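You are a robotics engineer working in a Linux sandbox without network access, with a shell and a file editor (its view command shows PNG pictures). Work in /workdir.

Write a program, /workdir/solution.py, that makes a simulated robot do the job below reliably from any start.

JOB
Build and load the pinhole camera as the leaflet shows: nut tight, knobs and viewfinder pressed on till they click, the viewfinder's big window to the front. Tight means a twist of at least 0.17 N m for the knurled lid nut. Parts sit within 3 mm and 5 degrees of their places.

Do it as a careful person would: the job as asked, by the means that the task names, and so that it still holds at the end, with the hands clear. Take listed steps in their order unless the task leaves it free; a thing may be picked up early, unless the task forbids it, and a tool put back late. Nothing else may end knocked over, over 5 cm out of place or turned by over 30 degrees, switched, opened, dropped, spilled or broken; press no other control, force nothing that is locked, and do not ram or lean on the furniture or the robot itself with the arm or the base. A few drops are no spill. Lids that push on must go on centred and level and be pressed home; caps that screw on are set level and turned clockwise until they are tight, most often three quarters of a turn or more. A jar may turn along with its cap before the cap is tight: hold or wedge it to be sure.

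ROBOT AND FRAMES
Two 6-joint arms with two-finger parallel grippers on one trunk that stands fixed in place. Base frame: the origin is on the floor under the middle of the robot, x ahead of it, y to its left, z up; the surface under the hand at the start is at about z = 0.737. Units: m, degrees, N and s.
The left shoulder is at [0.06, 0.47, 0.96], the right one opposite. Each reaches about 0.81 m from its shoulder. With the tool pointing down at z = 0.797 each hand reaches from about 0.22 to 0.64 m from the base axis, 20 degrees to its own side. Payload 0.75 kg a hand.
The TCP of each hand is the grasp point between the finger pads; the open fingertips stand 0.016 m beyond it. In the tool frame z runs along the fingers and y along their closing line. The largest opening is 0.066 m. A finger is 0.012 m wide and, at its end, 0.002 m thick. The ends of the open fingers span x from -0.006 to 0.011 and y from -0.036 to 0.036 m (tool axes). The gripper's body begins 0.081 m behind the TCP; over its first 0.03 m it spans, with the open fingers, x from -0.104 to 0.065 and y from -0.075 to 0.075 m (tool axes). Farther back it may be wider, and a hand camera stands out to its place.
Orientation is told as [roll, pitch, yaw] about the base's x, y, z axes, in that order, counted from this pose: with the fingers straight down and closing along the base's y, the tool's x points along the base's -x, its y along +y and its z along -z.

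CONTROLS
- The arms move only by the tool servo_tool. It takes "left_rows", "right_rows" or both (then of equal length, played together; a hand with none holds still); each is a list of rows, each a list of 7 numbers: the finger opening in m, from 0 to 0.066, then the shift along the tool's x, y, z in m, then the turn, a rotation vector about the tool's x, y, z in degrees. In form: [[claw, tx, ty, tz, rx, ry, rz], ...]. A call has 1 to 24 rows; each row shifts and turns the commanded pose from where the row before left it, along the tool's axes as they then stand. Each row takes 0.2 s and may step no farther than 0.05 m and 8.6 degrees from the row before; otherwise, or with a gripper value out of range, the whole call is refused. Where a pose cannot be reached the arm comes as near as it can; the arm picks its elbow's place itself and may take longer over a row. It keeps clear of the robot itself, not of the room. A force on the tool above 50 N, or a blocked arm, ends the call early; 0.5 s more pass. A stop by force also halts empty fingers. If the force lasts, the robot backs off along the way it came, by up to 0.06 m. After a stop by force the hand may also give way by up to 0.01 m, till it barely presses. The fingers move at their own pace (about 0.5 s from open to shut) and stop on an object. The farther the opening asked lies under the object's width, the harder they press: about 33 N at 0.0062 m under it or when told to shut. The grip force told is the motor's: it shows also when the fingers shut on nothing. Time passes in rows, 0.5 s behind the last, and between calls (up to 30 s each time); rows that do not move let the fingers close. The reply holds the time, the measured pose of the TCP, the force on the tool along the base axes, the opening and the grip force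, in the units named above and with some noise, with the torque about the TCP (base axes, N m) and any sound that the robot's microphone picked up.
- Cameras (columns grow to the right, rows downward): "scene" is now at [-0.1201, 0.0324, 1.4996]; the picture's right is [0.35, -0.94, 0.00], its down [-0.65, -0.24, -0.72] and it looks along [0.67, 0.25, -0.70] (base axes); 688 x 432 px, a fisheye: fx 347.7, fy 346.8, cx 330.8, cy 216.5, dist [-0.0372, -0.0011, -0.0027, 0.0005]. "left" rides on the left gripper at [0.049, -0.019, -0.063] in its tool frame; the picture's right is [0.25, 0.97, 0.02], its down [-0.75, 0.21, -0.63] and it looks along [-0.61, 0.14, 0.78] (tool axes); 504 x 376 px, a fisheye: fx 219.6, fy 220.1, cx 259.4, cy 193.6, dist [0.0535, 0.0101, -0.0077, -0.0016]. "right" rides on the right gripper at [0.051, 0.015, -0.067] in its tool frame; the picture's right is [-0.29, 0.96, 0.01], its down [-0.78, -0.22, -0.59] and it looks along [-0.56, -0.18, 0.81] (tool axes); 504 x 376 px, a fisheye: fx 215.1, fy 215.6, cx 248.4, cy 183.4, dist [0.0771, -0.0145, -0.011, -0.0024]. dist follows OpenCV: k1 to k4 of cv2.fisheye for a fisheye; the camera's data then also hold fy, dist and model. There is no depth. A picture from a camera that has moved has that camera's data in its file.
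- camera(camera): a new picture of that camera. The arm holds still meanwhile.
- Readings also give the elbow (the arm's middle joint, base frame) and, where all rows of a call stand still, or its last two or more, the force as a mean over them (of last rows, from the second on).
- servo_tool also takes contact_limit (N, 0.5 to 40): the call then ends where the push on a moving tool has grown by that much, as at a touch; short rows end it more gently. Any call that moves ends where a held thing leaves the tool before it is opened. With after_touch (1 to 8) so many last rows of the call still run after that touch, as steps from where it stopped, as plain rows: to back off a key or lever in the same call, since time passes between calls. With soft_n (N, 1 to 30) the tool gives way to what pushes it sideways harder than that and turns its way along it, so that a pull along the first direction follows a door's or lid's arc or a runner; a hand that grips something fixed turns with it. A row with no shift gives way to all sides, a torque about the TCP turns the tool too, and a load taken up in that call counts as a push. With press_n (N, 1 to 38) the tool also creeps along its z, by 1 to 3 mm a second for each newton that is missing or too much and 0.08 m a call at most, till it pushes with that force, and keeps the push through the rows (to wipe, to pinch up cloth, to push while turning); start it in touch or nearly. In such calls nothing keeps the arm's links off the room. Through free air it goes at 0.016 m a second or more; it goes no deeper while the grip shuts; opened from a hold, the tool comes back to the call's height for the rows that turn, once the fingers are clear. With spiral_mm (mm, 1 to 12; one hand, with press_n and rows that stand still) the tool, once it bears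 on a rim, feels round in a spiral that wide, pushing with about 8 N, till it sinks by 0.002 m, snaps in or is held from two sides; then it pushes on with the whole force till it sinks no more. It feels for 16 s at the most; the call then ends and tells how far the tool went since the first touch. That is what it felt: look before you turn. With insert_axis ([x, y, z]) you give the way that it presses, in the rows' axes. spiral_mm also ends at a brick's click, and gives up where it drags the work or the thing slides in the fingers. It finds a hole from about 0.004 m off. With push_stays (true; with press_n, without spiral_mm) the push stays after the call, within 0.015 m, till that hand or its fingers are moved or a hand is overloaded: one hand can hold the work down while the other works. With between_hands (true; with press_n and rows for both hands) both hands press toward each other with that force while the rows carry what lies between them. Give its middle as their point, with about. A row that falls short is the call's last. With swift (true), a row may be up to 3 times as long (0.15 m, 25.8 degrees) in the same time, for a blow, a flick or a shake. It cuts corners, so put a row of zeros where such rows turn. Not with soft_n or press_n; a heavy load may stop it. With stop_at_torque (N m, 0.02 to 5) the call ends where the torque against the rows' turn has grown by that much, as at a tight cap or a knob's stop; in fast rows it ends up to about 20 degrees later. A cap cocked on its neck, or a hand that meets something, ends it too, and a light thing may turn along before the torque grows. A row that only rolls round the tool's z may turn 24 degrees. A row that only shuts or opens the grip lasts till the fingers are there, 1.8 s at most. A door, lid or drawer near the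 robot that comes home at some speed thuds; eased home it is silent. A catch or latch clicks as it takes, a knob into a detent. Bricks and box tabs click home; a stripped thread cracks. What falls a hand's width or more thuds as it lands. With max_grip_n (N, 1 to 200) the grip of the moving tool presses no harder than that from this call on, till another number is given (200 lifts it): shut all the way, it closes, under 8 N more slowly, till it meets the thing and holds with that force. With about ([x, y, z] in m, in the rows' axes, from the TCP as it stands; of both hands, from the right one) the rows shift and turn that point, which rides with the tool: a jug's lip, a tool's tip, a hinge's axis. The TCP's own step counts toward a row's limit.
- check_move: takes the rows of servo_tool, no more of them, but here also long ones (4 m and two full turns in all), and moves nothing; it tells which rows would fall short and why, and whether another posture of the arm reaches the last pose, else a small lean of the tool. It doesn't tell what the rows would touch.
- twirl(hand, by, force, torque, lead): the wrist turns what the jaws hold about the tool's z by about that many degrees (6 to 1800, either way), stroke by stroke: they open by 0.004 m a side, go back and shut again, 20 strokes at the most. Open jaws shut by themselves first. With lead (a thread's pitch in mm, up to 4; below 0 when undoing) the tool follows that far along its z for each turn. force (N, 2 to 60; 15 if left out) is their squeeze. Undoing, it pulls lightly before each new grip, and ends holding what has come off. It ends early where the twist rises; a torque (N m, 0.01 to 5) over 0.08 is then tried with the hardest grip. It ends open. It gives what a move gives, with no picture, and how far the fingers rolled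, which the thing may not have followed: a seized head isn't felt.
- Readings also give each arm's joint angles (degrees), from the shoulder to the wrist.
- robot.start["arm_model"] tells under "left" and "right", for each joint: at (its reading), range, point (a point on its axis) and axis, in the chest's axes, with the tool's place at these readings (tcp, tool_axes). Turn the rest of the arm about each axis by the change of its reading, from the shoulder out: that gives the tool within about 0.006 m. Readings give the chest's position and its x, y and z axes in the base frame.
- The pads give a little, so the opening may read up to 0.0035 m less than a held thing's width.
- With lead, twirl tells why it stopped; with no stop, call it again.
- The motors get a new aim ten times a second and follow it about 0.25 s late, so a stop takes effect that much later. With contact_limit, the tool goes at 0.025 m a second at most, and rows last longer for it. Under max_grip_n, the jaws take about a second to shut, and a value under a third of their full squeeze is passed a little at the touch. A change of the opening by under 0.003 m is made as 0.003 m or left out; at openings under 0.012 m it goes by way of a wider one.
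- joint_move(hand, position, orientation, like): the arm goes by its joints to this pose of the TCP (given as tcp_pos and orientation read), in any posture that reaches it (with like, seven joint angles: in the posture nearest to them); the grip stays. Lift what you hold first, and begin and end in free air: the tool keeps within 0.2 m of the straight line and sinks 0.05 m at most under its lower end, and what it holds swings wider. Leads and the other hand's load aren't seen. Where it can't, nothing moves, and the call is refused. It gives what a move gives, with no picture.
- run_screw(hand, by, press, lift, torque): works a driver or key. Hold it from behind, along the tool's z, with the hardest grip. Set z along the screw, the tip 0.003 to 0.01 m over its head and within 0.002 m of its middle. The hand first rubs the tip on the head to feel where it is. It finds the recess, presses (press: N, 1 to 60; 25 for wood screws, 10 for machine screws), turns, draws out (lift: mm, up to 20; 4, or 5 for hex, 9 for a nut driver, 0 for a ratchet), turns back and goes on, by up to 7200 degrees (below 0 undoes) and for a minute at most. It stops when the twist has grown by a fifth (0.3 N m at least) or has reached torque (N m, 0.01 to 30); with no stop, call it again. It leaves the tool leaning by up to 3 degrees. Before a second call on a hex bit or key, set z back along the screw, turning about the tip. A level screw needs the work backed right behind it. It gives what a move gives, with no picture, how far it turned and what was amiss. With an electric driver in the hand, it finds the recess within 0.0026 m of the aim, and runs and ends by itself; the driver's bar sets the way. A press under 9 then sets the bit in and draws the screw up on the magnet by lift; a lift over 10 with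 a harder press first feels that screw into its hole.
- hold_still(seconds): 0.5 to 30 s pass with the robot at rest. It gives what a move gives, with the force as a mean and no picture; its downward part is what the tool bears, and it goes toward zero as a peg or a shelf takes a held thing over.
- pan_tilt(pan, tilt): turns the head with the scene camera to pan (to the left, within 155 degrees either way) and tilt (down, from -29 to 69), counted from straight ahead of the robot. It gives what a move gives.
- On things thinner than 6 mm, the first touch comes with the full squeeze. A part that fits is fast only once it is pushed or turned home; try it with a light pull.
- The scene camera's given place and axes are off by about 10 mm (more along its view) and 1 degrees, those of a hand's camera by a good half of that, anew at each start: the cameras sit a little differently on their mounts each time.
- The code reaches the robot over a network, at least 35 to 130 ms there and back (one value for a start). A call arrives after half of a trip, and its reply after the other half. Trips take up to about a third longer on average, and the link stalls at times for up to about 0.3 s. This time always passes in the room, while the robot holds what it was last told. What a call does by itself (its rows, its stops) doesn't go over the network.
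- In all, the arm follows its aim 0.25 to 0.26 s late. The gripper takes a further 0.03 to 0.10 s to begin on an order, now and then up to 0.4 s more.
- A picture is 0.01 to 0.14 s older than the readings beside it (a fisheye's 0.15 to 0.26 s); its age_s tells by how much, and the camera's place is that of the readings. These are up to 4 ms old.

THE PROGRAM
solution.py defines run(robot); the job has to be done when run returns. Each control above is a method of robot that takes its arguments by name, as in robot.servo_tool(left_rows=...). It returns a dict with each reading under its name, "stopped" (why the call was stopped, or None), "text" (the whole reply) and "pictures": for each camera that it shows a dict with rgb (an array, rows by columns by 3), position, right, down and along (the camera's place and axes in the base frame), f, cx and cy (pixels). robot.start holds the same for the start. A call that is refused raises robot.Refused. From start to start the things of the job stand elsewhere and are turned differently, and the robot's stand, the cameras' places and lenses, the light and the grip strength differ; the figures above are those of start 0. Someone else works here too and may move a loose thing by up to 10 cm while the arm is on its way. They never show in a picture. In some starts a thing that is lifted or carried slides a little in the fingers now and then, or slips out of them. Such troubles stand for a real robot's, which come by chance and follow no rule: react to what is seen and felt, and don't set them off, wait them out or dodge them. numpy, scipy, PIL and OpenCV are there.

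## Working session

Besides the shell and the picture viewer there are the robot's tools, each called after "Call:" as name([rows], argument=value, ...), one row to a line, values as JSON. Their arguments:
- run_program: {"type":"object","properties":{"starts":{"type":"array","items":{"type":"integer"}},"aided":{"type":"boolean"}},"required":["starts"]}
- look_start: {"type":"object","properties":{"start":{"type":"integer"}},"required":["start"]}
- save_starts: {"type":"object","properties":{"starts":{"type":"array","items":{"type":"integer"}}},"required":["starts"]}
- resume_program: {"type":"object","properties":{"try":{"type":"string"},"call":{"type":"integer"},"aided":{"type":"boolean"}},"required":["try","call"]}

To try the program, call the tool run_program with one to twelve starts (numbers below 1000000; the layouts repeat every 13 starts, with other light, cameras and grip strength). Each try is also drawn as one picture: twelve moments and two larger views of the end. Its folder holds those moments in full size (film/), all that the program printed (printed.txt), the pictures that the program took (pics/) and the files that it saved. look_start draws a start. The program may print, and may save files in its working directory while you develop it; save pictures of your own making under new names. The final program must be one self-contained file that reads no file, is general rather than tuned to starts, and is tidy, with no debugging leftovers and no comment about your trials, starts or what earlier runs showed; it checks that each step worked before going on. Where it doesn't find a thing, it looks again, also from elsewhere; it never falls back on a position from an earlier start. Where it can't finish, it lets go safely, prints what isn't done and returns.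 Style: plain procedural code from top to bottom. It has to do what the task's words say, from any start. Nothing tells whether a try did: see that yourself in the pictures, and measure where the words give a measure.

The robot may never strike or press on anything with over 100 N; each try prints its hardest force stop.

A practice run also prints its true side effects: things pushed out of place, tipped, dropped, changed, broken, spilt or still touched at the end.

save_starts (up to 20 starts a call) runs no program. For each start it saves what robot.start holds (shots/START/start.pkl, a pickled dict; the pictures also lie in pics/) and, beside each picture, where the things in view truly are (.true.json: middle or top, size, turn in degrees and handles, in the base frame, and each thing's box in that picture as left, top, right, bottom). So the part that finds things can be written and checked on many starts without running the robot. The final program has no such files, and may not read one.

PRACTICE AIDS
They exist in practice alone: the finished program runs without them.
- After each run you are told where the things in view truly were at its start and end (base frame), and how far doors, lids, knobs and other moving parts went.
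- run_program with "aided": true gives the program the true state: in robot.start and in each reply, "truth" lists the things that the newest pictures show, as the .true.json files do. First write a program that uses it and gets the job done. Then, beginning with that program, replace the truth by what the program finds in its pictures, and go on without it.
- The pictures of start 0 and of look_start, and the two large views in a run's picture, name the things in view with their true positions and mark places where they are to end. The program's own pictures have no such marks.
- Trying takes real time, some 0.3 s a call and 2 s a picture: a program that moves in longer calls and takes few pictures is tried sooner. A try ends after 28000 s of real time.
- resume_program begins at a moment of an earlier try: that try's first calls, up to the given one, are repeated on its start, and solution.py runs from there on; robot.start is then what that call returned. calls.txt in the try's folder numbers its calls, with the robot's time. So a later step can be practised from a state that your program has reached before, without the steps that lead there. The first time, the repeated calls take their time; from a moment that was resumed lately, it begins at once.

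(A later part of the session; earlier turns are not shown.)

```bash
cd /workdir && cat src/g_find.py src/gg_survey.py
```

```text
# ---------------------------------------------------------------- recognising things in pictures

UPRIGHT, UPSIDE_DOWN = np.eye(4), turn(X * np.pi)
ON_FRONT, ON_BACK, ON_LEFT, ON_RIGHT = (turn(axis * np.pi / 2) for axis in (X, -X, Y, -Y))
RESTS = {       # how each thing may lie on the table, the likeliest way first
    "body": [UPRIGHT, ON_BACK, ON_FRONT], "slide holder": [UPRIGHT], "knob holder": [UPRIGHT], "lid": [UPRIGHT],
    "film": [UPRIGHT, ON_FRONT], "spool": [UPRIGHT, ON_FRONT], "nut": [UPRIGHT, ON_FRONT],
    "knob": [UPSIDE_DOWN, ON_FRONT], "second knob": [UPSIDE_DOWN, ON_FRONT],
    "finder": [UPRIGHT, ON_LEFT, ON_RIGHT, UPSIDE_DOWN, ON_FRONT, ON_BACK],
    "mask": [ON_BACK], "plate": [ON_BACK], "shutter": [ON_BACK, turn(X * 84.5 * DEG)],
}
ROUND = ("film", "spool", "nut", "knob", "second knob")
SLIDES = ("mask", "plate", "shutter")
REELS = ("film", "spool")
KNOBS = ("knob", "second knob")
NESTS = {       # what each holder may hold, and where (mm)
    "slide holder": (SLIDES, [(0, -44, 4), (0, 0, 4), (0, 44, 4)]), "knob holder": (KNOBS, [(-22.3, 0, 4), (22.3, 0, 4)]),
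}
LEAFLET_INK = [(-0.17, 0.685, 0.29, 0.025, 0.45), (-0.34, 0.065, 0.1, 0.035, 0.3), (-0.06, 0.12, 0.11, 0.07, 0.6), (0.3, 0.12, 0.165, 0.06, 0.5)]
LEAFLET_INK += [(-0.355 + 0.24 * (k % 4), 0.515 - 0.215 * (k // 4), 0.09, 0.055, ink)   # middle and half size in widths, darkness
                for k, ink in enumerate((0.7, 0.4, 0.4, 0.4, 0.4, 0.4, 0.25, 0.3))]
LEAFLET_LEAN = turn(-X * 30 * DEG)


def find_leaflet(job, views):
    """Place the leaflet, which the arms must keep off, by the pattern of its pictures."""
    u, v = np.mgrid[-0.48:0.49:0.04, 0.015:0.72:0.04].reshape(2, -1)
    ink = sum(dark * np.clip(0.5 + np.minimum(a - np.abs(u - x), b - np.abs(v - y)) / 0.04, 0, 1) for x, y, a, b, dark in LEAFLET_INK)
    board = apply(LEAFLET_LEAN, np.column_stack([u, 0 * u, v]))
    darkness = []
    for view in views:
        light = cv2.GaussianBlur(view["image"].min(2), (0, 0), 2.5) + 0.05
        darkness.append(1 - light / cv2.blur(ndimage.maximum_filter(light, 35), (35, 35)))

    def likeness(guesses):
        x, y, yaw, width = guesses.T[..., None]
        flat = x + 1j * y + np.exp(1j * yaw) * width * (board[:, 0] + 1j * board[:, 1])
        points = np.stack([flat.real, flat.imag, job["table"] + width * board[:, 2]], -1)
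        total = 0
        for view, dark in zip(views, darkness):
            pixels = project(view, points)
            seen = np.minimum(sample(dark, pixels), 0.6) - ink.mean()
            total += np.sum(sample(view["free"], pixels) * seen * (ink - ink.mean()), 1) * (0.3 if view["camera"] == "scene" else 1)
        return total

    spread = np.array([0.015, 0.015, 5 * DEG, 0.015])
    guesses = job["dice"].uniform((0.6, -0.3, -130 * DEG, 0.37), (0.95, 0.3, -50 * DEG, 0.47), (8000, 4))
    if "leaflet" in job["places"]:
        guesses = job["leaflet"] + job["dice"].normal(size=(800, 4)) * spread
    for shrink in (1, 0.6, 0.35, 0.2, 0.1):
        best = guesses[np.argsort(-likeness(guesses))[:int(40 * shrink)]]
        guesses = np.repeat(best, 25, 0) + job["dice"].normal(size=(25 * len(best), 4)) * spread * shrink
    job["leaflet"] = x, y, yaw, _ = best[0]
    job["places"]["leaflet"] = shift(x, y, job["table"]) @ turn(Z * yaw) @ LEAFLET_LEAN
    set_scale(job, job["scale"])


def tones(colours):
    """Brightness and two colour ratios, as logarithms."""
    logs = np.log(np.maximum(colours, 0) + 0.06)
    return np.stack([logs.mean(-1), logs[..., 0] - logs[..., 1], logs[..., 1] - logs[..., 2]], -1)


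def standing_out(view):
    """For each pixel, from 0 to 1: how surely it is other than the bare table, and how sharp an edge runs through it."""
    if "stands_out" not in view:
        tone = tones(cv2.GaussianBlur(view["image"], (0, 0), 1.0))
        bare = (view["free"] > 0) & (np.abs(tone) < (0.7, 0.08, 0.08)).all(2)
        for _ in range(3):
            sums = cv2.GaussianBlur(np.dstack([tone * bare[..., None], bare]).astype(np.float32), (0, 0), 16)
            ground = sums[..., :3] / (sums[..., 3:] + 1e-4)
            differs = np.linalg.norm((tone - ground) / (0.2, 0.08, 0.08), axis=2)
            bare &= tone[..., 0] > ground[..., 0] - 0.08
        slope = np.hypot(*np.gradient(tone[..., 0] - cv2.GaussianBlur(tone[..., 0], (0, 0), 3)))
        sharp = slope / max(3.5 * np.median(slope[bare]), 0.01) - 1
        view["stands_out"] = np.clip([1.25 * (differs - 0.6), 2 * sharp], 0, 1).astype(np.float32)
    return view["stands_out"]


def patch_gains(job, view, name, point, cell, count):
    """For a square of a view round a point: its rays, and per paint how much better it explains them than what is known."""
    eye = view["pose"][:3, 3]
    across = unit(np.cross(point - eye, view["pose"][:3, 1]))
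    steps = np.arange(-count, count + 1)[:, None] * cell
    points = point + steps * across + steps[:, None] * unit(np.cross(point - eye, across))
    pixels = project(view, points)
    alike = np.exp(-0.5 * np.sum(((tones(sample(view["image"], pixels)) - tones(COLOURS)[:, None, None]) / TONE_SPREADS[:, None, None]) ** 2, -1))
    thing, sharp = (sample(layer, pixels) for layer in standing_out(view))
    gains = thing * (1.1 + alike) - 1
    disc = cv2.getStructuringElement(cv2.MORPH_ELLIPSE, (int(0.008 / cell) * 2 + 1,) * 2)
    gains[GLOSSY[0]] = cv2.morphologyEx(sharp, cv2.MORPH_CLOSE, disc) * 1.4 * alike[GLOSSY[0]] - 0.6    # chrome shows by its edges
    depth, paint, _ = (a.reshape(thing.shape) for a in cast_all(view, surroundings(job, name), pixels.reshape(-1, 2)))
    gains = np.where(np.isfinite(depth), alike - np.take_along_axis(alike, paint[None], 0) - 0.2, gains)
    in_sight = sample(view["free"], pixels) * (depth > length(point - eye) - 0.01)
    return unit(points - eye), (gains * in_sight * cell ** 2).astype(np.float32)


def colour_fit(job, views, name, pose):
    """The area (m2) of the pictures that a thing at a pose explains by its colours, less the area that speaks against it."""
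    shape, total = job["shapes"][name], 0.0
    for view in views:
        ways, gains = patch_gains(job, view, name, apply(pose, shape["middle"]), shape["radius"] / 45, 45)
        paint = cast(shape, apply(inv(pose), view["pose"][:3, 3]), ways.reshape(-1, 3) @ pose[:3, :3])[1].reshape(1, 91, 91)
        total += float(np.sum(np.take_along_axis(gains, paint, 0) * (paint >= 0)))
    return total


def colour_matches(job, view, name, rest, spot, spread):
    """For each heading, the place near a spot where a thing that rests one way best explains a view, as (area, pose), best first."""
    shape, eye = job["shapes"][name], view["pose"][:3, 3]
    rest = rest @ shift(-shape["middle"])
    point = np.append(spot[:2], job["table"] - apply(rest, shape["edge_points"])[:, 2].min() + shape["low"][2])
    spare = int(spread / shape["radius"] * 18) + 1
    ways, gains = patch_gains(job, view, name, point, shape["radius"] / 18, 18 + spare)
    matches = []
    for yaw in range(0, 360, 360 if name in ROUND and abs(rest[2, 2]) > 0.9 else 12):
        pose = shift(point) @ turn(Z * yaw * DEG) @ rest
        paint = cast(shape, apply(inv(pose), eye), ways[spare:-spare, spare:-spare].reshape(-1, 3) @ pose[:3, :3])[1].reshape(37, 37)
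        areas = sum(cv2.matchTemplate(gains[k], (paint == k).astype(np.float32), cv2.TM_CCORR) for k in {0, *paint[paint >= 0]})
        row, column = np.unravel_index(areas.argmax(), areas.shape)
        way = ways[row + 18, column + 18]
        matches.append((float(areas.max()), shift(eye + way * (point[2] - eye[2]) / way[2] - point) @ pose))
    return sorted(matches, key=lambda match: -match[0])


def spun(pose, angle):
    """A pose turned about the upright through its origin."""
    return moved(pose, np.append(0 * X, angle * Z))


def fit_resting(job, views, name, pose, spread=4):
    """Fit the outline of a thing that rests at about a pose. Adds the area that its colours explain."""
    tilt = 1.5 if name in SLIDES else 0.1
    found = refit(job, views, name, pose, freedom(pose, (spread, spread, 0.3), (tilt, tilt, 2 * spread)), 0.65, 3)
    return {**found, "area": colour_fit(job, views, name, found["pose"]) / len(views)}


def merit(found):
    return max(found["area"], 0.0) * found["share"] * (found["share"] > SEEN)


def recognise(job, view, names, spot, spread):
    """Which of some things lies near a spot in a view, and at what pose. None if no one's outline is there."""
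    matches = []
    for name in names:
        for rank, rest in enumerate(RESTS[name]):
            area, pose = colour_matches(job, view, name, rest, spot, spread)[0]
            matches.append((area, 0.7 if rank or name in SLIDES else 1.0, name, rest, pose))
    most, best = 80 * MM ** 2, None
    for area, odds, name, rest, pose in sorted(matches, key=lambda match: -match[0] * match[1])[:10]:
        if area * odds > most:
            closer = colour_matches(job, view, name, rest, apply(pose, job["shapes"][name]["middle"]), 8 * MM)
            for _, pose in closer[:20 if name == "finder" else 5]:
                found = fit_resting(job, [view], name, pose)
                if odds * merit(found) > most:
                    most, best = odds * merit(found), {**found, "name": name}
    return best
# ---------------------------------------------------------------- searching the table

FIRST_LOOKS = ((0, 60, 0.26), (60, 60, 0.22), (30, 40, 0.23), (-60, 45, 0.22), (120, 65, 0.2), (-120, 65, 0.2))   # side, slope, distance
CLOSE_LOOKS = ((0, 70, 0.19), (100, 70, 0.16), (-100, 70, 0.16), (-10, 30, 0.2), (70, 30, 0.17))
SWEEP = ((0.48, 0.34), (0.7, 0.38), (0.66, 0.12), (0.46, 0.08))


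def missing(job):
    held = [job[hand]["holds"] for hand in HANDS]
    return [name for name in RESTS if name not in (*job["places"], *job["fitted"], *held)]


def unexplained(job, views, height=8 * MM):
    """Spots where all views show something that is not known yet, as (point, size) pairs, the likeliest first."""
    grid = np.mgrid[0.24:0.86:0.003, -0.58:0.58:0.003]
    points = np.dstack([*grid, np.full(grid[0].shape, job["table"] + height)])
    looks, finds = 0, 0
    for view in views:
        pixels = project(view, points)
        known = np.isfinite(cast_all(view, surroundings(job, None), pixels.reshape(-1, 2))[0]).reshape(grid[0].shape)
        in_sight = ndimage.binary_erosion((sample(view["free"], pixels) > 0.99) & ~known, iterations=3, border_value=1)
        in_sight &= unit(view["pose"][:3, 3] - points)[..., 2] > 0.55
        thing, sharp = (sample(layer, pixels) > 0.5 for layer in standing_out(view))
        coloured = np.abs(tones(sample(view["image"], pixels))[..., 1:]).sum(2) > 0.2
        outlined = ndimage.binary_closing(sharp & in_sight, iterations=4)
        looks, finds = looks + in_sight, finds + (ndimage.binary_dilation(outlined | thing & coloured) & in_sight)
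    blobs, count = ndimage.label(ndimage.binary_opening(finds > 0.72 * looks))
    spots = []
    for blob in (blobs == number for number in range(1, count + 1)):
        if blob.sum() >= 14:
            weight = blob.sum() * min(1, looks[blob].mean() / 3) * (1 if blob[1:-1, 1:-1].sum() == blob.sum() else 0.005)
            spots.append((weight, points[blob][cv2.GaussianBlur(blob * 1.0, (0, 0), 8)[blob].argmax()], 0.003 * np.sqrt(blob.sum())))
    return [spot[1:] for spot in sorted(spots, key=lambda spot: -spot[0])]


def body_from_afar(job, view):
    """The likeliest pose of the body anywhere on the table, by its colours and its outline. None if nothing is like it."""
    fits = [(0.0, None)]
    for spot in np.mgrid[0.36:0.7:0.15, -0.375:0.4:0.15].reshape(2, -1).T:
        for area, pose in colour_matches(job, view, "body", UPRIGHT, spot, 0.08)[:3]:
            if area > 0.002 and in_work_area(apply(pose, job["shapes"]["body"]["edge_points"])).all():
                found = fit_edges([view], job["shapes"]["body"], pose, freedom(pose, (10, 10, 10), (1, 1, 8)), reaches=(5, 3, 2))
                fits.append((area * found["share"] ** 2, pose))
    note("body from afar", sorted(round(fit[0] * 1e4) for fit in fits)[::-1])
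    return max(fits, key=lambda fit: fit[0])[1]


def spot_body(job, pan):
    """Place the leaflet and the body roughly, from the head's camera. Gives whether something like the body shows."""
    take_reading(job, job["robot"].pan_tilt(pan=pan, tilt=45))
    job.update(places={}, sightings=[], overview=snap(job, "scene"))
    find_leaflet(job, [job["overview"]])
    body = body_from_afar(job, job["overview"])
    if body is not None:
        job["places"]["body"] = body
    return body is not None


def seek_body(job, view):
    """The best fit of the body to a view whose camera may still be some way off its believed place."""
    body, shape = job["places"]["body"], job["shapes"]["body"]
    starts = [body] + [pose for _, pose in colour_matches(job, view, "body", UPRIGHT, body[:3, 3], 0.11)[:3]]
    best = {"share": 0.0}
    for attempt in range(24):
        start = shift(job["dice"].normal(size=3) * 8 * MM * (attempt >= 4)) @ starts[attempt % 4]
        for pose in (start, spun(start, np.pi)):
            found = fit_edges([view], shape, pose, np.diag([0.02] * 3 + [0.1] * 3), reaches=(24, 16, 10, 5, 3, 2)[2 * (attempt == 0):])
            best = max(best, found, key=lambda fit: fit["share"] * (fit.get("count", 0) > 120))
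        if best["share"] > 0.72:
            break
    return best


def study_body(job, looks):
    """Look at the body from several sides with each hand, and calibrate by that. Gives whether all sightings agree."""
    job["stand"] += 1
    views, misfit = [], np.inf
    for hand in sorted(HANDS, key=lambda hand: hand != nearest_hand(job["places"]["body"][:3, 3])):
        make_way(job, hand)
        for side, slope, distance in looks:
            point = apply(job["places"]["body"], 0.055 * Z)
            view = look_at(job, hand, point, distance, slope * DEG, heading(point - SHOULDER[hand]) + side * DEG, ("body",), 0.03)
            found = seek_body(job, view) if view else {"share": 0}
            if found["share"] > 0.55:
                note_body(job, view, found)
                misfit = calibrate(job)
                views = [{**v, "pose": tool_pose(job, v["camera"], v["q"]) @ job[v["camera"]]["mount"]} for v in views + [view]]
                if missing(job):
                    find_leaflet(job, [job["overview"], *views])
            note("  body", hand, found["share"], misfit, job["scale"], job["table"] / MM, job["places"]["body"][:2, 3] / MM, heading(job["places"]["body"][:, 0]) / DEG)
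    if misfit < 2.5 and all(sum(view["camera"] == hand for view in views) >= 3 for hand in HANDS):
        return True
    job["sightings"] = [sighting for sighting in job["sightings"] if sighting["stand"] != job["stand"]]
    return False


def look_near(job, point, distance, slope, axis=None, ignore=()):
    """Look at a point with the nearer hand, or else the other; if an axis (a heading) is given, along it from either end."""
    for hand in sorted(HANDS, key=lambda hand: hand != nearest_hand(point)):
        outward = heading(point - SHOULDER[hand])
        make_way(job, hand)
        view = look_at(job, hand, point, distance, slope, None if axis is None else outward + wrap(2 * (axis - outward)) / 2, ignore, 0.012)
        if view:
            return view
    return None


def see_into(job, holder):
    """Find which of the missing parts stand in a holder."""
    names = [name for name in NESTS[holder][0] if name in missing(job)]
    pose = job["places"][holder]
    side = job["dice"].choice((-30, 30)) * DEG
    view = names and look_near(job, apply(pose, 0.03 * Z), 0.19, 58 * DEG, heading(pose[:, 1]) + side, (holder, *NESTS[holder][0]))
    if view and update_holder(job, [view], holder):
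        fill_nests(job, view, holder, names)
    elif view:
        forget(job, holder)


def fill_nests(job, view, holder, names):
    """Match parts to the free nests of a holder, by how their outlines and colours fit a view."""
    nests = [job["places"][holder] @ shift(np.array(nest) * job["scale"] * MM) for nest in NESTS[holder][1]]
    nests = [nest for nest in nests if clearance(job, np.append(apply(nest, 0.012 * Z), 0)[None], (holder,)) > 0.012]
    scores, poses = np.zeros((len(names), len(nests))), {}
    for row, column in np.ndindex(scores.shape):
        for way in range(1 + (names[row] == "shutter")):
            pose = nests[column] @ turn(Z * np.pi * way)
            found = fit_resting(job, [view], names[row], pose, 1.0)
            score = found["share"] + found["area"] / (1500 * MM ** 2)
            if score > max(0.55, scores[row, column]):
                scores[row, column], poses[row, column] = score, pose
    note("  nests", holder, names, scores.ravel() * 100)
    for row, column in zip(*linear_sum_assignment(scores, maximize=True)):
        if scores[row, column]:
            job["places"][names[row]] = poses[row, column]


def facing_evidence(job, view, name, pose):
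    """From -1 to 1: how well the face that a view shows of the shutter or the viewfinder agrees with its way round in a pose.

    The shutter has a light boss on its front; the viewfinder has a dark eyehole on its back, and an even window on its front."""
    near = np.sign(apply(inv(pose), view["pose"][:3, 3])[1])
    x, z = (np.mgrid[-8:8.1:0.5, 40:60:0.5] if name == "shutter" else np.mgrid[-5.5:5.6:0.5, 10.5:17.6:0.5]).reshape(2, -1)
    face = np.column_stack([x, 0 * x + near * (2 if name == "shutter" else 13), z]) * job["scale"] * MM
    pixels = project(view, apply(pose, face))
    nearest = cast_all(view, surroundings(job, name), pixels)[0].min()
    if sample(view["free"], pixels).min() < 0.5 or nearest < length(apply(pose, face[0]) - view["pose"][:3, 3]) - 0.01:
        return 0.0
    tone = tones(sample(cv2.GaussianBlur(view["image"], (0, 0), 0.8), pixels))
    if name == "shutter":
        return float(-near * np.clip((np.median(tone[:, 1]) - np.percentile(tone[:, 1], 3) - 0.22) / 0.12, -1, 1))
    return float(near * np.clip((np.percentile(tone[:, 0], 65) - np.percentile(tone[:, 0], 3) - 0.38) / 0.2, -1, 1))


def check_way_round(job, name):
    """Look at the front or back of a part whose outline is the same both ways, and turn its known pose round if need be."""
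    pose, evidence = job["places"][name], 0.0
    for side, slope in ((10, 35), (-20, 45), (25, 25), (-5, 50)):
        view = look_near(job, apply(pose, job["shapes"][name]["high"] * 0.7 * Z), 0.15, slope * DEG, heading(pose[:, 1]) + side * DEG, (name,))
        found = view and refit(job, [view], name, pose, freedom(pose, (4, 4, 0.5), (0.1, 0.1, 1)))
        if found and found["share"] < SEEN and not evidence:
            return forget(job, name)
        if found and found["share"] > SEEN:
            squareness = abs(unit(apply(inv(pose), view["pose"][:3, 3]))[1])
            evidence += facing_evidence(job, view, name, found["pose"]) * min(1, 2 * squareness) ** 2
        note("  way round", name, evidence)
        if abs(evidence) > 1.3:
            break
    job["places"][name] = pose @ turn(Z * np.pi * (evidence < 0))


def holder_of(job, name):
    """The holder that a part stands in, or None."""
    for holder, (names, _) in NESTS.items():
        if name in names and name in job["places"] and holder in job["places"]:
            if distance_to(job["shapes"][holder], job["places"][holder], job["places"][name][None, :3, 3])[0] < 0:
                return holder
    return None


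def forget(job, name):
    """Take a thing that is no longer where it was as missing, along with the holder it stood in and all else in that."""
    holder = name if name in NESTS else holder_of(job, name)
    note("  forget", name, holder)
    for other in [name, holder] + [other for other in job["places"] if holder and holder_of(job, other) == holder]:
        job["places"].pop(other, None)


def survey(job):
    """Sweep the table with both hands' cameras, then take a close look at whatever is not known yet."""
    sought, views, tried = missing(job), [], []
    for hand in HANDS:
        rise(job, hand, max(0.0, job["table"] + 0.12 - tool_pose(job, hand)[2, 3]))
    job["unknown_height"] = UNKNOWN_HEIGHT
    for hand in sorted(HANDS, key=lambda hand: -np.abs(job[hand]["q"] - PARKED).max()):
        make_way(job, hand)
        for x, y in SWEEP + job["dice"].uniform(-0.02, 0.02, (len(SWEEP), 2)):
            views.append(look_at(job, hand, np.array([x, -SIDE[hand] * y, job["table"]]), 0.33, 62 * DEG, SIDE[hand] * 10 * DEG, ("body",), 0.03))
    views = [view for view in views if view]
    find_leaflet(job, [job["overview"], *views])
    for holder in set(NESTS) & set(job["places"]):
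        see_into(job, holder)
    while missing(job) and len(tried) < 2 * len(sought) + 6:
        spots = [(sum(length(spot - other) < 0.02 for other in tried), spot, size) for spot, size in unexplained(job, views)[:len(sought) + 3]]
        visits, spot, size = min(spots, key=lambda option: option[0], default=(3, None, 0))
        if visits > 2:
            break
        view = look_near(job, spot, 0.17 + 0.5 * size, 60 * DEG, job["dice"].uniform(0, np.pi) if visits else None)
        found = view and recognise(job, view, missing(job), spot, 0.02 + 0.3 * size)
        note(" spot", spot[:2] / MM, size / MM, found and (found["name"], round(found["share"], 2), round(found["area"] * 1e6), round(float(found["pose"][2, 2]), 1)))
        if found:
            job["places"][found["name"]] = found["pose"]
        if found and found["name"] in NESTS:
            see_into(job, found["name"])
        views += [view] if view else []
        tried += [] if found and found["name"] in job["places"] else [spot]
    job["unknown_height"] = 0.0
    for name in ("shutter", "finder"):
        if name in sought and name in job["places"]:
            check_way_round(job, name)
    job["not_found"] = len(missing(job))
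    note("survey", missing(job), against_truth(job))
```

```bash
cd /workdir && cat src/h_grasp.py src/i_handle.py src/ii_over.py
```

```text
# ---------------------------------------------------------------- choosing how to hold a part

PAD = np.array([3, 0, 15.4]) * MM                # the middle of the fingertips, in tool axes
ALL_ROUND = [(np.cos(a), np.sin(a), 0) for a in np.arange(0, 180, 15) * DEG]
GRIPS = {       # pinched point (mm), closing lines, width (mm), how far the tips reach past the point (mm), drawback
    "body": [((0, -2.5, 80), ALL_ROUND, 6, 6, 0)] + [((x, 0, 64), [Y], 56, 6, 1.5) for x in (-32, 32)],
    "film": [((0, 0, 59), ALL_ROUND, 25, 6, 0), ((0, 0, 25), ALL_ROUND, 23.5, 6, 1)],
    "spool": [((0, 0, 61), ALL_ROUND, 25, 6, 0), ((0, 0, 25), ALL_ROUND, 13, 6, 1)],
    "mask": [((x, 0, 61), [Y], 3, 4.5, 0.03 * abs(x)) for x in (-28, -14, 0, 14, 28)] + [((x, 0, 25), [X], 6.6, 0.5, 3) for x in (-31.7, 31.7)],
    "plate": [((0, 0, 59), [Y], 1.6, 6, 0), ((0, 0, 25), [X], 30, 0, 3)],
    "shutter": [((0, 0, 63), [Y], 4, 4.5, 0), ((0, 0, 62), [X], 26, 5, 0.5), ((0, 0, 28), [X], 26, 1, 2)],
    "lid": [((x, 0, 5), [Y], 56, 3, 0.01 * abs(x)) for x in (-60, -28, 28, 60)] + [((-29, 0, 11.5), ALL_ROUND, 6.6, 2, 2)],
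    "nut": [((0, 0, 6), ALL_ROUND, 22, 3, 0), ((0, 0, 5.5), [Z], 11, 1, 2)],
    "knob": [((0, 0, 23), ALL_ROUND, 22, 4, 0), ((0, 0, 7), ALL_ROUND, 6.4, 4, 0.2)],
    "finder": [((0, 0, 13), [X], 18, 5, 0), ((0, 0, 13), [Y], 26, 5, 0.1), ((0, 0, 10.5), [Z], 21, 3, 1), ((0, 0, 4), [X], 18, 1, 2)],
}
GRIPS["second knob"] = GRIPS["knob"]
SEATS = {       # in the leaflet's order: place on the body (mm), heights over it at which the part enters (mm), equal ways round
    "mask": ((0, 9.5, 6), [66], 2), "plate": ((0, -21.5, 6), [66], 2), "shutter": ((0, -30.55, 20), [52, 42], 1),
    "film": ((-56.1, 6, 6), [66], 24), "spool": ((56.1, 6, 6), [66], 24), "lid": ((0, 0, TOP), [19, 5.7], 1),
    "nut": ((0, -2.5, TOP + LID), [11], 24), "knob": ((-56.05, 5.9, TOP + LID - 15), [15], 24),
    "second knob": ((56.05, 5.9, TOP + LID - 15), [15], 24), "finder": ((-29, 0, TOP + LID), [6], 1),
}
INSIDE = ("mask", "plate", "film", "spool")
DROPPED_IN = (*INSIDE, "shutter")               # these slide the last of their way by their own weight
PRESSED_ON = ("knob", "second knob", "finder")
MOST_LEAN = 52 * DEG


def lean_of(pose):
    return angle_between(pose[:3, 2], -Z)


def all_grasps(job, name):
    """Every way to pinch a part: the tool's pose in the part's frame, the width pinched, and a drawback."""
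    grasps = []
    for point, closings, width, past, drawback in GRIPS[name]:
        for closing in np.vstack([closings, np.negative(closings)]):
            first = Y if abs(closing[2]) > 0.5 else -Z
            start = frame(np.cross(closing, first), closing, first, np.array(point) * job["scale"] * MM)
            for askew in (0,) if len(closings) > 1 else (0, -5, 5, -10, 10):
                for angle in np.arange(0, 360, 7.5):
                    pose = start @ turn(Y * angle * DEG) @ turn(X * askew * DEG)
                    pose = pose @ shift(past * MM * Z - PAD + 6 * MM * pose[2, 0] * X * (name == "lid"))   # flat: use the lower corner
                    grasps.append({"pose": pose, "pinch": start[:3, 3], "closing": closing, "width": width * job["scale"] * MM,
                                   "drawback": drawback + 0.12 * abs(askew)})
    return grasps


def posture_cost(job, hand, pose, rise, slack=0.0):
    """How awkward it is for an arm to work at a pose and up to a height over it (inf if it cannot)."""
    cost = 0.0
    for height in (0, rise):
        q = angles_for(job, hand, shift(height * Z) @ pose, slack)
        if q is None:
            return np.inf
        to_limit = np.minimum(q - LOWEST, HIGHEST - q) / (np.array([10, 10, 20, 30, 25, 20]) * DEG)
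        cost = max(cost, 0.6 * np.clip(1 - to_limit, 0, 2).max() + 0.15 * abs(q[3]) + 0.03 * abs(q[5]))
    return cost


def hand_room(job, hand, pose, width, name):
    """The room that a hand at a pose leaves to all but one part; the wider parts of the hand count with a margin."""
    balls = hand_skin(job, hand, width)
    balls[:, 3] += np.clip(0.08 * (PAD[2] - balls[:, 2]), 0, 5 * MM)
    balls = carried(pose, balls)
    return min(clearance(job, balls, (name,)), room_clearance(job, balls[balls[:, 3] > 2 * MM]))


def crowding_cost(room):
    return np.inf if room < 0 else max(0.0, 1 - room / (5 * MM))


def fits_round(job, hand, name, grasp):
    balls = carried(grasp["pose"], hand_skin(job, hand, grasp["width"] + 3 * MM))
    return (distance_to(job["shapes"][name], np.eye(4), balls[:, :3]) - balls[:, 3]).min() > -2.5 * MM


def pick_options(job, hand, name, pose):
    """The grasps with which a hand can reach a part at a pose, with their costs."""
    options = []
    for grasp in all_grasps(job, name):
        tool = pose @ grasp["pose"]
        if lean_of(tool) < MOST_LEAN:
            options.append((grasp["drawback"] + 1.5 * lean_of(tool) + posture_cost(job, hand, tool, 0.03), grasp))
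    return [option for option in options if option[0] < np.inf]


def tips_too_low(job, tool, opening):
    """By how much the fingertips of a tool at a pose would reach into the table."""
    tips = FINGER_TIP + Y * opening / 2
    return max(0.0, job["table"] + MM - apply(tool, np.vstack([tips, tips * (1, -1, 1)]))[:, 2].min())


def pick_opening(job, hand, name, pose, grasp):
    """The opening with which to come down on a part, and the cost of the crowding there."""
    lift = tips_too_low(job, pose @ grasp["pose"], min(OPEN, grasp["width"] + 14 * MM))
    if lift > 3 * MM or not fits_round(job, hand, name, grasp):
        return np.inf, OPEN
    openings = [(extra + 200 * lift, min(OPEN, grasp["width"] + spare * MM)) for extra, spare in ((0, 22), (0.15, 14), (0.5, 8))]
    return min((extra + crowding_cost(hand_room(job, hand, pose @ grasp["pose"], width, name)), width) for extra, width in openings)


def seat_poses(job, name):
    """The equally good poses of a part in the body's frame."""
    place, _, ways = SEATS[name]
    poses = [shift(np.array(place) * job["scale"] * MM) @ turn(Z * 2 * np.pi * k / ways) for k in range(ways)]
    if name == "nut":
        poses += [pose @ shift(2 * job["shapes"][name]["middle"]) @ turn(X * np.pi) for pose in poses]
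    return poses


def best_seating(job, hand, name, grasp, slack=0.0):
    """The cheapest way to bring a part so held to its seat: cost, seat pose in the body's frame, height of release.

    slack (an angle) eases the limits, for a grip that came out a little different from its plan."""
    rise = SEATS[name][1][0] * job["scale"] * MM + 0.012
    options = []
    for seat in seat_poses(job, name):
        tool = job["places"]["body"] @ seat @ grasp["pose"]
        if lean_of(tool) < (20 * DEG if name in ("nut", *PRESSED_ON) else MOST_LEAN) + slack:
            options.append((lean_of(tool) + posture_cost(job, hand, tool, rise, slack), seat, tool))
    best = (np.inf, None, 0.0)
    for cost, seat, tool in sorted(options, key=lambda option: option[0]):
        for drop in np.array((0, 3, 6, 9, 12, 15, 18, 22, 27, 33) if name in DROPPED_IN else (0, 2)) * MM:
            if cost + 25 * drop < best[0] and hand_room(job, hand, shift(drop * Z) @ tool, release_opening(grasp["width"]), name) > MM - 0.015 * slack:
                best = (cost + 25 * drop, seat, drop)
    return best


def release_opening(width):
    return float(np.clip(width + 7 * MM, 0.0125, OPEN))


def seating_cost(job, hand, name, grasp):
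    return best_seating(job, hand, name, grasp)[0] if grasp["drawback"] < 2 else np.inf


def plan_grasp(job, name, then=lambda hand, grasp: 0.0):
    """The best empty hand, grasp and opening for picking a part up, or None. then(hand, grasp) is the cost of what is to follow."""
    least, plan, pose = np.inf, None, job["places"][name]
    options = [(cost, hand, grasp) for hand in HANDS if not job[hand]["holds"] for cost, grasp in pick_options(job, hand, name, pose)]
    for cost, hand, grasp in sorted(options, key=lambda option: option[0]):
        if cost > least - 0.1:
            break
        crowding, opening = pick_opening(job, hand, name, pose, grasp)
        cost += crowding + (then(hand, grasp) if cost + crowding < least else 0)
        if cost < least:
            least, plan = cost, {**grasp, "hand": hand, "opening": opening, "cost": cost}
    return plan


def grasp_of(job, hand):
    return {"pose": inv(job[hand]["held"]), "width": job[hand]["held_width"]}
# ---------------------------------------------------------------- picking up and setting down

def freedom(pose, shifts, turns, about=(0, 0, 0), axes=np.eye(3)):
    """Steps (mm and degrees, along given axes) that a pose may take; the turns are about a point of its own frame."""
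    lever = -pose[:3, :3] @ about
    steps = [np.append(axis * size * MM, 0 * X) for axis, size in zip(axes.T, shifts)]
    return np.array(steps + [np.append(np.cross(axis, lever), axis) * size * DEG for axis, size in zip(axes.T, turns)]).T


def surroundings(job, name):
    """All other things, as (shape, pose) pairs."""
    held = {job[hand]["holds"]: tool_pose(job, hand) @ job[hand]["held"] for hand in HANDS if job[hand]["holds"]}
    return [(job["shapes"][other], pose) for other, pose in {**job["places"], **held}.items() if other != name]


def refit(job, views, name, pose, steps, enough=0.7, tries=8):
    """The best fit of a thing's edges near a pose, from several starts if the first is poor."""
    best = None
    for guess in np.random.default_rng(1).normal(size=(tries, steps.shape[1])) * np.linspace(0, 1.5, tries)[:, None] ** 0.5:
        found = fit_edges(views, job["shapes"][name], moved(pose, steps @ guess), steps, surroundings(job, name), (10, 6, 3, 2), pose)
        if best is None or found["share"] > best["share"] + 0.02:
            best = found
        if best["share"] > enough:
            break
    return best


def update_place(job, views, name, spread=4):
    """Fit a resting thing near its known place. Gives whether it is there. A part in a holder keeps the place of its nest."""
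    pose, middle = job["places"][name], job["shapes"][name]["middle"]
    found = refit(job, views, name, pose, freedom(pose, (spread, spread, 1.5 * len(views)), (0.4, 0.4, spread)))
    note("  place", name, found["share"], found["count"], gap(pose, found["pose"])[:3] / MM, gap(pose, found["pose"])[3:] / DEG)
    if holder_of(job, name):
        return found["share"] > SEEN and length((apply(found["pose"], middle) - apply(pose, middle))[:2]) < 7 * MM
    if found["share"] > SEEN:
        job["places"][name] = found["pose"]
    return found["share"] > SEEN


def update_holder(job, views, holder):
    """Fit a holder near its known place, by its colour too, and move what stands in it along. Gives whether it was seen."""
    before, inside = job["places"][holder], [name for name in job["places"] if holder_of(job, name) == holder]
    fits = [fit_resting(job, views, holder, before @ shift(0.011 * way), 3) for way in (0 * X, X, -X, Y, -Y)]
    job["places"][holder] = max(fits, key=merit)["pose"]
    seen = update_place(job, views, holder, 1.5)
    note("  holder moved", gap(before, job["places"][holder]) / UNITS)
    for name in inside:
        job["places"][name] = job["places"][holder] @ inv(before) @ job["places"][name]
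    return seen


def update_held(job, views, hand):
    """Fit the pose of the held part in the fingers, and keep the fit if it is good."""
    arm, tool = job[hand], tool_pose(job, hand)
    pose = tool @ arm["held"]
    steps = freedom(pose, (2.5, 0.4, 1.5), (2.5, 3, 1), apply(inv(arm["held"]), PAD - 4 * MM * Z), tool[:3, :3])
    found = refit(job, views, arm["holds"], pose, steps, 0.6)
    note("  held", arm["holds"], found["share"], found["count"], gap(arm["held"], inv(tool) @ found["pose"])[:3] / MM, gap(arm["held"], inv(tool) @ found["pose"])[3:] / DEG)
    if found["share"] > 0.8 * SEEN:
        arm["held"] = inv(tool) @ found["pose"]
    return found["share"] > 0.8 * SEEN


def squeezed(held, grasp):
    """The pose in the tool that a part takes when the pads centre and square it."""
    pinch = apply(held, grasp["pinch"])
    closing = held[:3, :3] @ grasp["closing"]
    return shift(pinch * (1, 0, 1)) @ turn(np.cross(closing, Y)) @ shift(-pinch) @ held


def close_on(job, hand, name, grasp, pose):
    """Shut the fingers on a part at a pose. Gives whether they hold it."""
    arm = job[hand]
    set_claw(job, hand, 0)
    pause(job, hand, 2)
    note("  closed", name, arm["width"] / MM, grasp["width"] / MM, gap(inv(grasp["pose"]), inv(tool_pose(job, hand)) @ pose)[:3] / MM)
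    if abs(arm["width"] + 1.5 * MM - grasp["width"]) > 4 * MM:
        return False
    arm.update(holds=name, held=squeezed(inv(tool_pose(job, hand)) @ pose, grasp), taken_from=pose,
               held_width=grasp["width"], grip_width=arm["width"])
    job["places"].pop(name, None)
    return True


def still_holds(job, hand):
    arm = job[hand]
    return bool(arm["holds"]) and arm["width"] > max(0.2 * MM, min(0.5 * arm["grip_width"], arm["grip_width"] - 3 * MM))


def rise(job, hand, height, pace=0.01):
    return height <= 0 or glide(job, hand, shift(height * Z) @ tool_pose(job, hand), pace)


def look_twice(job, hand, posture):
    """Go to a posture, taking a picture with the hand turned aside and one there. No pictures if the arm doesn't get there."""
    views = []
    for spin in () if posture is None else sorted(np.array([80, -80, 50, -50]) * DEG, key=lambda spin: (-abs(spin), abs(posture[5] + spin))):
        turned = posture + np.eye(6)[5] * spin
        if abs(turned[5]) < HIGHEST[5] and arm_clearance(job, hand, turned) > 8 * MM and travel(job, hand, turned):
            views.append(snap(job, hand))
            break
    return views + [snap(job, hand)] if travel(job, hand, posture) else []


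def come_down(job, hand, goal):
    """Lower the open fingers round a part, to a pose. Gives whether they got there."""
    glide(job, hand, shift(0.018 * Z) @ goal, 0.008)
    settle(job, hand, shift(0.018 * Z) @ goal, PAD, 1.2 * MM, 0, 3 * MM, 6)
    if length(landing(job, hand, shift(0.018 * Z) @ goal, PAD)[1][:2]) > 4 * MM:
        return False
    glide(job, hand, shift(2 * MM * Z) @ goal, 0.005)
    settle(job, hand, goal, PAD, 1.2 * MM, 0, 1.1 * MM, 10)
    height, miss, _ = landing(job, hand, goal, PAD)
    note("  down", height / MM, miss[:2] / MM)
    return abs(height) < 3 * MM and length(miss[:2]) < 3.5 * MM


def holder_came_along(job, hand, holder):
    """Whether a holder hangs on the part that is being drawn out of it."""
    view, pose = snap(job, hand), job["places"][holder]
    nest = apply(inv(pose), job[hand]["taken_from"][:3, 3])
    step = (tool_pose(job, hand) @ job[hand]["held"] - job[hand]["taken_from"])[:3, 3]
    lifted = shift(step) @ pose
    resting = refit(job, [view], holder, pose, freedom(pose, (4, 4, 0.2), (0.1, 0.1, 4)))
    hanging = refit(job, [view], holder, lifted, freedom(lifted, (2, 2, 0.5), (5, 5, 3), nest), 0.75, 12)
    note("  came along", resting["share"], resting["count"], hanging["share"], (apply(hanging["pose"], nest) - apply(pose, nest))[2] / MM)
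    return hanging["share"] > max(0.6, resting["share"] + 0.15) and (apply(hanging["pose"], nest) - apply(pose, nest))[2] > 0.6 * step[2]


def pick(job, name, plan):
    """Pick a part up as planned, checking its place from just above. Gives whether the hand holds it."""
    hand, holder = plan["hand"], holder_of(job, name)
    make_way(job, hand)
    views = look_twice(job, hand, angles_for(job, hand, shift(0.03 * Z) @ job["places"][name] @ plan["pose"]))
    if not views or holder and not update_holder(job, views, holder) or not update_place(job, views, name):
        forget(job, name)
        return False
    pose = job["places"][name]
    goal = shift(tips_too_low(job, pose @ plan["pose"], plan["opening"]) * Z) @ pose @ plan["pose"]
    set_claw(job, hand, plan["opening"])
    if come_down(job, hand, goal) and close_on(job, hand, name, plan, pose):
        rise(job, hand, 0.012 if name == "body" else 0.022, 0.004)
        if not (holder and still_holds(job, hand) and holder_came_along(job, hand, holder)):
            return still_holds(job, hand)
        glide(job, hand, goal, 0.004, free=False)
        job[hand]["holds"], job["places"][name] = None, pose
    set_claw(job, hand, plan["opening"])
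    rise(job, hand, 0.03)
    set_claw(job, hand, OPEN)
    return False


def let_go(job, hand, height=0.035):
    """Open the fingers a little, lift the hand clear and open it wide."""
    arm = job[hand]
    set_claw(job, hand, release_opening(arm["held_width"]))
    arm["holds"] = None
    rise(job, hand, height)
    set_claw(job, hand, OPEN)


def set_down(job, hand, pose):
    """Stand the held thing on the table at a pose."""
    arm = job[hand]
    name, goal = arm["holds"], pose @ inv(arm["held"])
    above = angles_for(job, hand, shift(0.012 * Z) @ goal, 5 * DEG)
    if not travel(job, hand, above) or not still_holds(job, hand):
        return False
    settle(job, hand, shift(0.008 * Z) @ goal, PAD, 2 * MM, 0, 2 * MM, 3)
    glide(job, hand, shift(-3 * MM * Z) @ goal, 0.003, free=False)
    job["places"][name] = shift(gap(goal, tool_pose(job, hand))[:3] * (1, 1, 0)) @ pose
    let_go(job, hand)
    return True


def free_spots(job, hand, name, pose, grasp, wanted):
    """Places on the table, nearest to a wanted one first, where a hand can stand a part that now rests at a pose."""
    upright = shift(*-pose[:2, 3], job["table"] - part_skin(job, name, pose)[:, 2].min()) @ pose
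    opening = release_opening(grasp["width"])
    room = min(0.008, hand_room(job, hand, pose @ grasp["pose"], opening, name) - 2 * MM)
    points = np.mgrid[0.27:0.62:0.03, -0.5:0.51:0.03].reshape(2, -1).T
    for x, y in points[np.argsort(np.linalg.norm(points - wanted, axis=1))]:
        spots = [shift(x, y, 0) @ turn(Z * yaw * DEG) @ upright for yaw in range(0, 360, 30)]
        costs = [posture_cost(job, hand, spot @ grasp["pose"], 0.03) for spot in spots]
        for cost, spot in sorted(zip(costs, spots), key=lambda option: option[0])[:3]:
            skin = part_skin(job, name, spot)
            if cost < np.inf and skin[:, 0].min() > 0.26 and not crowded(job, name, spot, 0.035) and not at_work_spot(job, skin):
                if hand_room(job, hand, spot @ grasp["pose"], opening, name) > room:
                    yield spot


def crowded(job, name, pose, room=0.015):
    """Whether a thing at a pose would lie too near, or on top of, another."""
    others = np.array([other[:3, 3] + 5 * MM * Z for key, other in job["places"].items() if key != name])
    return min(clearance(job, part_skin(job, name, pose), (name,)), distance_to(job["shapes"][name], pose, others).min()) < room


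def at_work_spot(job, points):
    """Whether points lie where the body is worked on."""
    return bool(np.all(np.abs(apply(inv(job["work_spot"]), points[:, :3])[:, :2]) < (0.115, 0.06), 1).any())


def put_aside(job, hand, toward):
    """Stand the held thing on a free place toward one arm, on the face it was resting on. Gives whether that worked."""
    arm = job[hand]
    spots = free_spots(job, hand, arm["holds"], arm["taken_from"], grasp_of(job, hand), (0.38, -0.2 * SIDE[toward]))
    return any(still_holds(job, hand) and set_down(job, hand, spot) for _, spot in zip(range(5), spots))


def free_hand(job, hand):
    """Empty a hand: put aside what it holds, or open it if that has slipped out."""
    if job[hand]["holds"] and not put_aside(job, hand, hand) and not still_holds(job, hand):
        note("LOST", job[hand]["holds"])
        job[hand]["holds"] = None
        rise(job, hand, 0.02)
        set_claw(job, hand, OPEN)


def move_part(job, name, plan, toward):
    """Pick a part up and stand it within easy reach of one arm, off the work spot. Gives whether that worked."""
    note("move", name, plan["hand"], float(plan["cost"]), lean_of(job["places"][name] @ plan["pose"]) / DEG, toward)
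    return pick(job, name, plan) and put_aside(job, plan["hand"], toward)


def move_to(job, name, goals):
    """Stand a thing at the first of some poses that a hand can take it to. Gives whether that worked."""
    for goal in goals:
        plan = plan_grasp(job, name, lambda hand, grasp: posture_cost(job, hand, goal @ grasp["pose"], 0.03))
        note("move to", goal[:2, 3] / MM, heading(goal[:, 0]) / DEG, plan and (plan["hand"], round(float(plan["cost"]), 2), round(lean_of(job["places"][name] @ plan["pose"]) / DEG)))
        if plan:
            hand = plan["hand"]
            if not pick(job, name, plan):
                return False
            update_held(job, [snap(job, hand)], hand)
            if set_down(job, hand, goal) and not update_place(job, [snap(job, hand)], name, 8):
                forget(job, name)
            return name in job["places"]
    return False


SEEN = 0.45
# ---------------------------------------------------------------- passing a part from hand to hand, to turn it over

def top_grasps(job, hand, name):
    """The grasps from about straight above with which a hand can seat a part, the most upright ones only."""
    for lean in (0, 7.5 * DEG, 15 * DEG):
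        takes = [take for take in all_grasps(job, name) if abs(lean_of(take["pose"]) - lean) < 0.1 * DEG]
        takes = [take for take in takes if fits_round(job, hand, name, take) and seating_cost(job, hand, name, take) < np.inf]
        if takes:
            break
    return takes


def plan_meeting(job, hand, name, grasp, takes):
    """With which of some grasps the other hand can best take over a part so held: cost, the part's pose, that grasp."""
    taker = OTHER[hand]
    giver = carried(grasp["pose"], hand_skin(job, hand, grasp["width"] + 2 * MM))
    takes = [(min(0.012, balls_apart(giver, carried(take["pose"], hand_skin(job, taker, take["width"] + 2 * MM)))), take) for take in takes]
    takes = [(room, take) for room, take in takes if room > 2.5 * MM]
    best = (np.inf, None, None)
    for x, height, side, lean, spin in MEETINGS if takes else ():
        tool = shift(x, 0, job["table"] + height) @ tool_axes(SIDE[taker] * side * DEG, lean * DEG, spin * DEG)
        own = posture_cost(job, taker, tool, 0) + posture_cost(job, taker, tool @ shift(-0.05 * Z), 0)
        for room, take in takes if own < best[0] else ():
            pose = tool @ inv(take["pose"])
            cost = own + 2 * posture_cost(job, hand, pose @ grasp["pose"], 0) + 100 * (0.012 - room)
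            if cost < best[0] and hand_room(job, hand, pose @ grasp["pose"], OPEN, name) > 0.02:
                best = (cost, pose, take)
    return best


def hand_over(job, hand):
    """Pass the held part to the other hand, in a grip that suits its seat. Gives whether that hand has it."""
    arm, taker, name = job[hand], OTHER[hand], job[hand]["holds"]
    _, pose, take = plan_meeting(job, hand, name, grasp_of(job, hand), top_grasps(job, taker, name))
    if pose is None or not make_way(job, hand) or not travel(job, hand, angles_for(job, hand, pose @ inv(arm["held"]))):
        return False
    relax(job, hand)
    facing = angles_for(job, taker, tool_pose(job, hand) @ arm["held"] @ take["pose"] @ shift(-0.04 * Z), 5 * DEG)
    views = look_twice(job, taker, facing)
    pose = tool_pose(job, hand) @ arm["held"]
    found = views and refit(job, views, name, pose, freedom(pose, (4, 4, 4), (2, 2, 2), job["shapes"][name]["middle"]), 0.7, 20)
    note("  meeting", found and found["share"], found and gap(pose, found["pose"]) / UNITS, arm["q"] / DEG, job[taker]["q"] / DEG)
    if not found or found["share"] < SEEN or not still_holds(job, hand):
        return False
    goal = found["pose"] @ take["pose"] @ shift(-MM * Z)
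    set_claw(job, taker, take["width"] + 0.022)
    taken = reach_to(job, taker, goal @ shift(-0.018 * Z)) and reach_to(job, taker, goal) and close_on(job, taker, name, take, found["pose"])
    job[taker]["taken_from"] = arm["taken_from"]
    leaving = hand if taken else taker
    job[leaving]["holds"] = None
    set_claw(job, leaving, OPEN)
    glide(job, leaving, tool_pose(job, leaving) @ shift(-0.05 * Z), 0.008)
    return taken


MEETINGS = [(x, height, side, lean, spin) for x in (0.36, 0.44) for height in (0.2, 0.27) for side in (60, 90, 120)
            for lean in (30, 50, 70, 90) for spin in range(0, 360, 45)]
```

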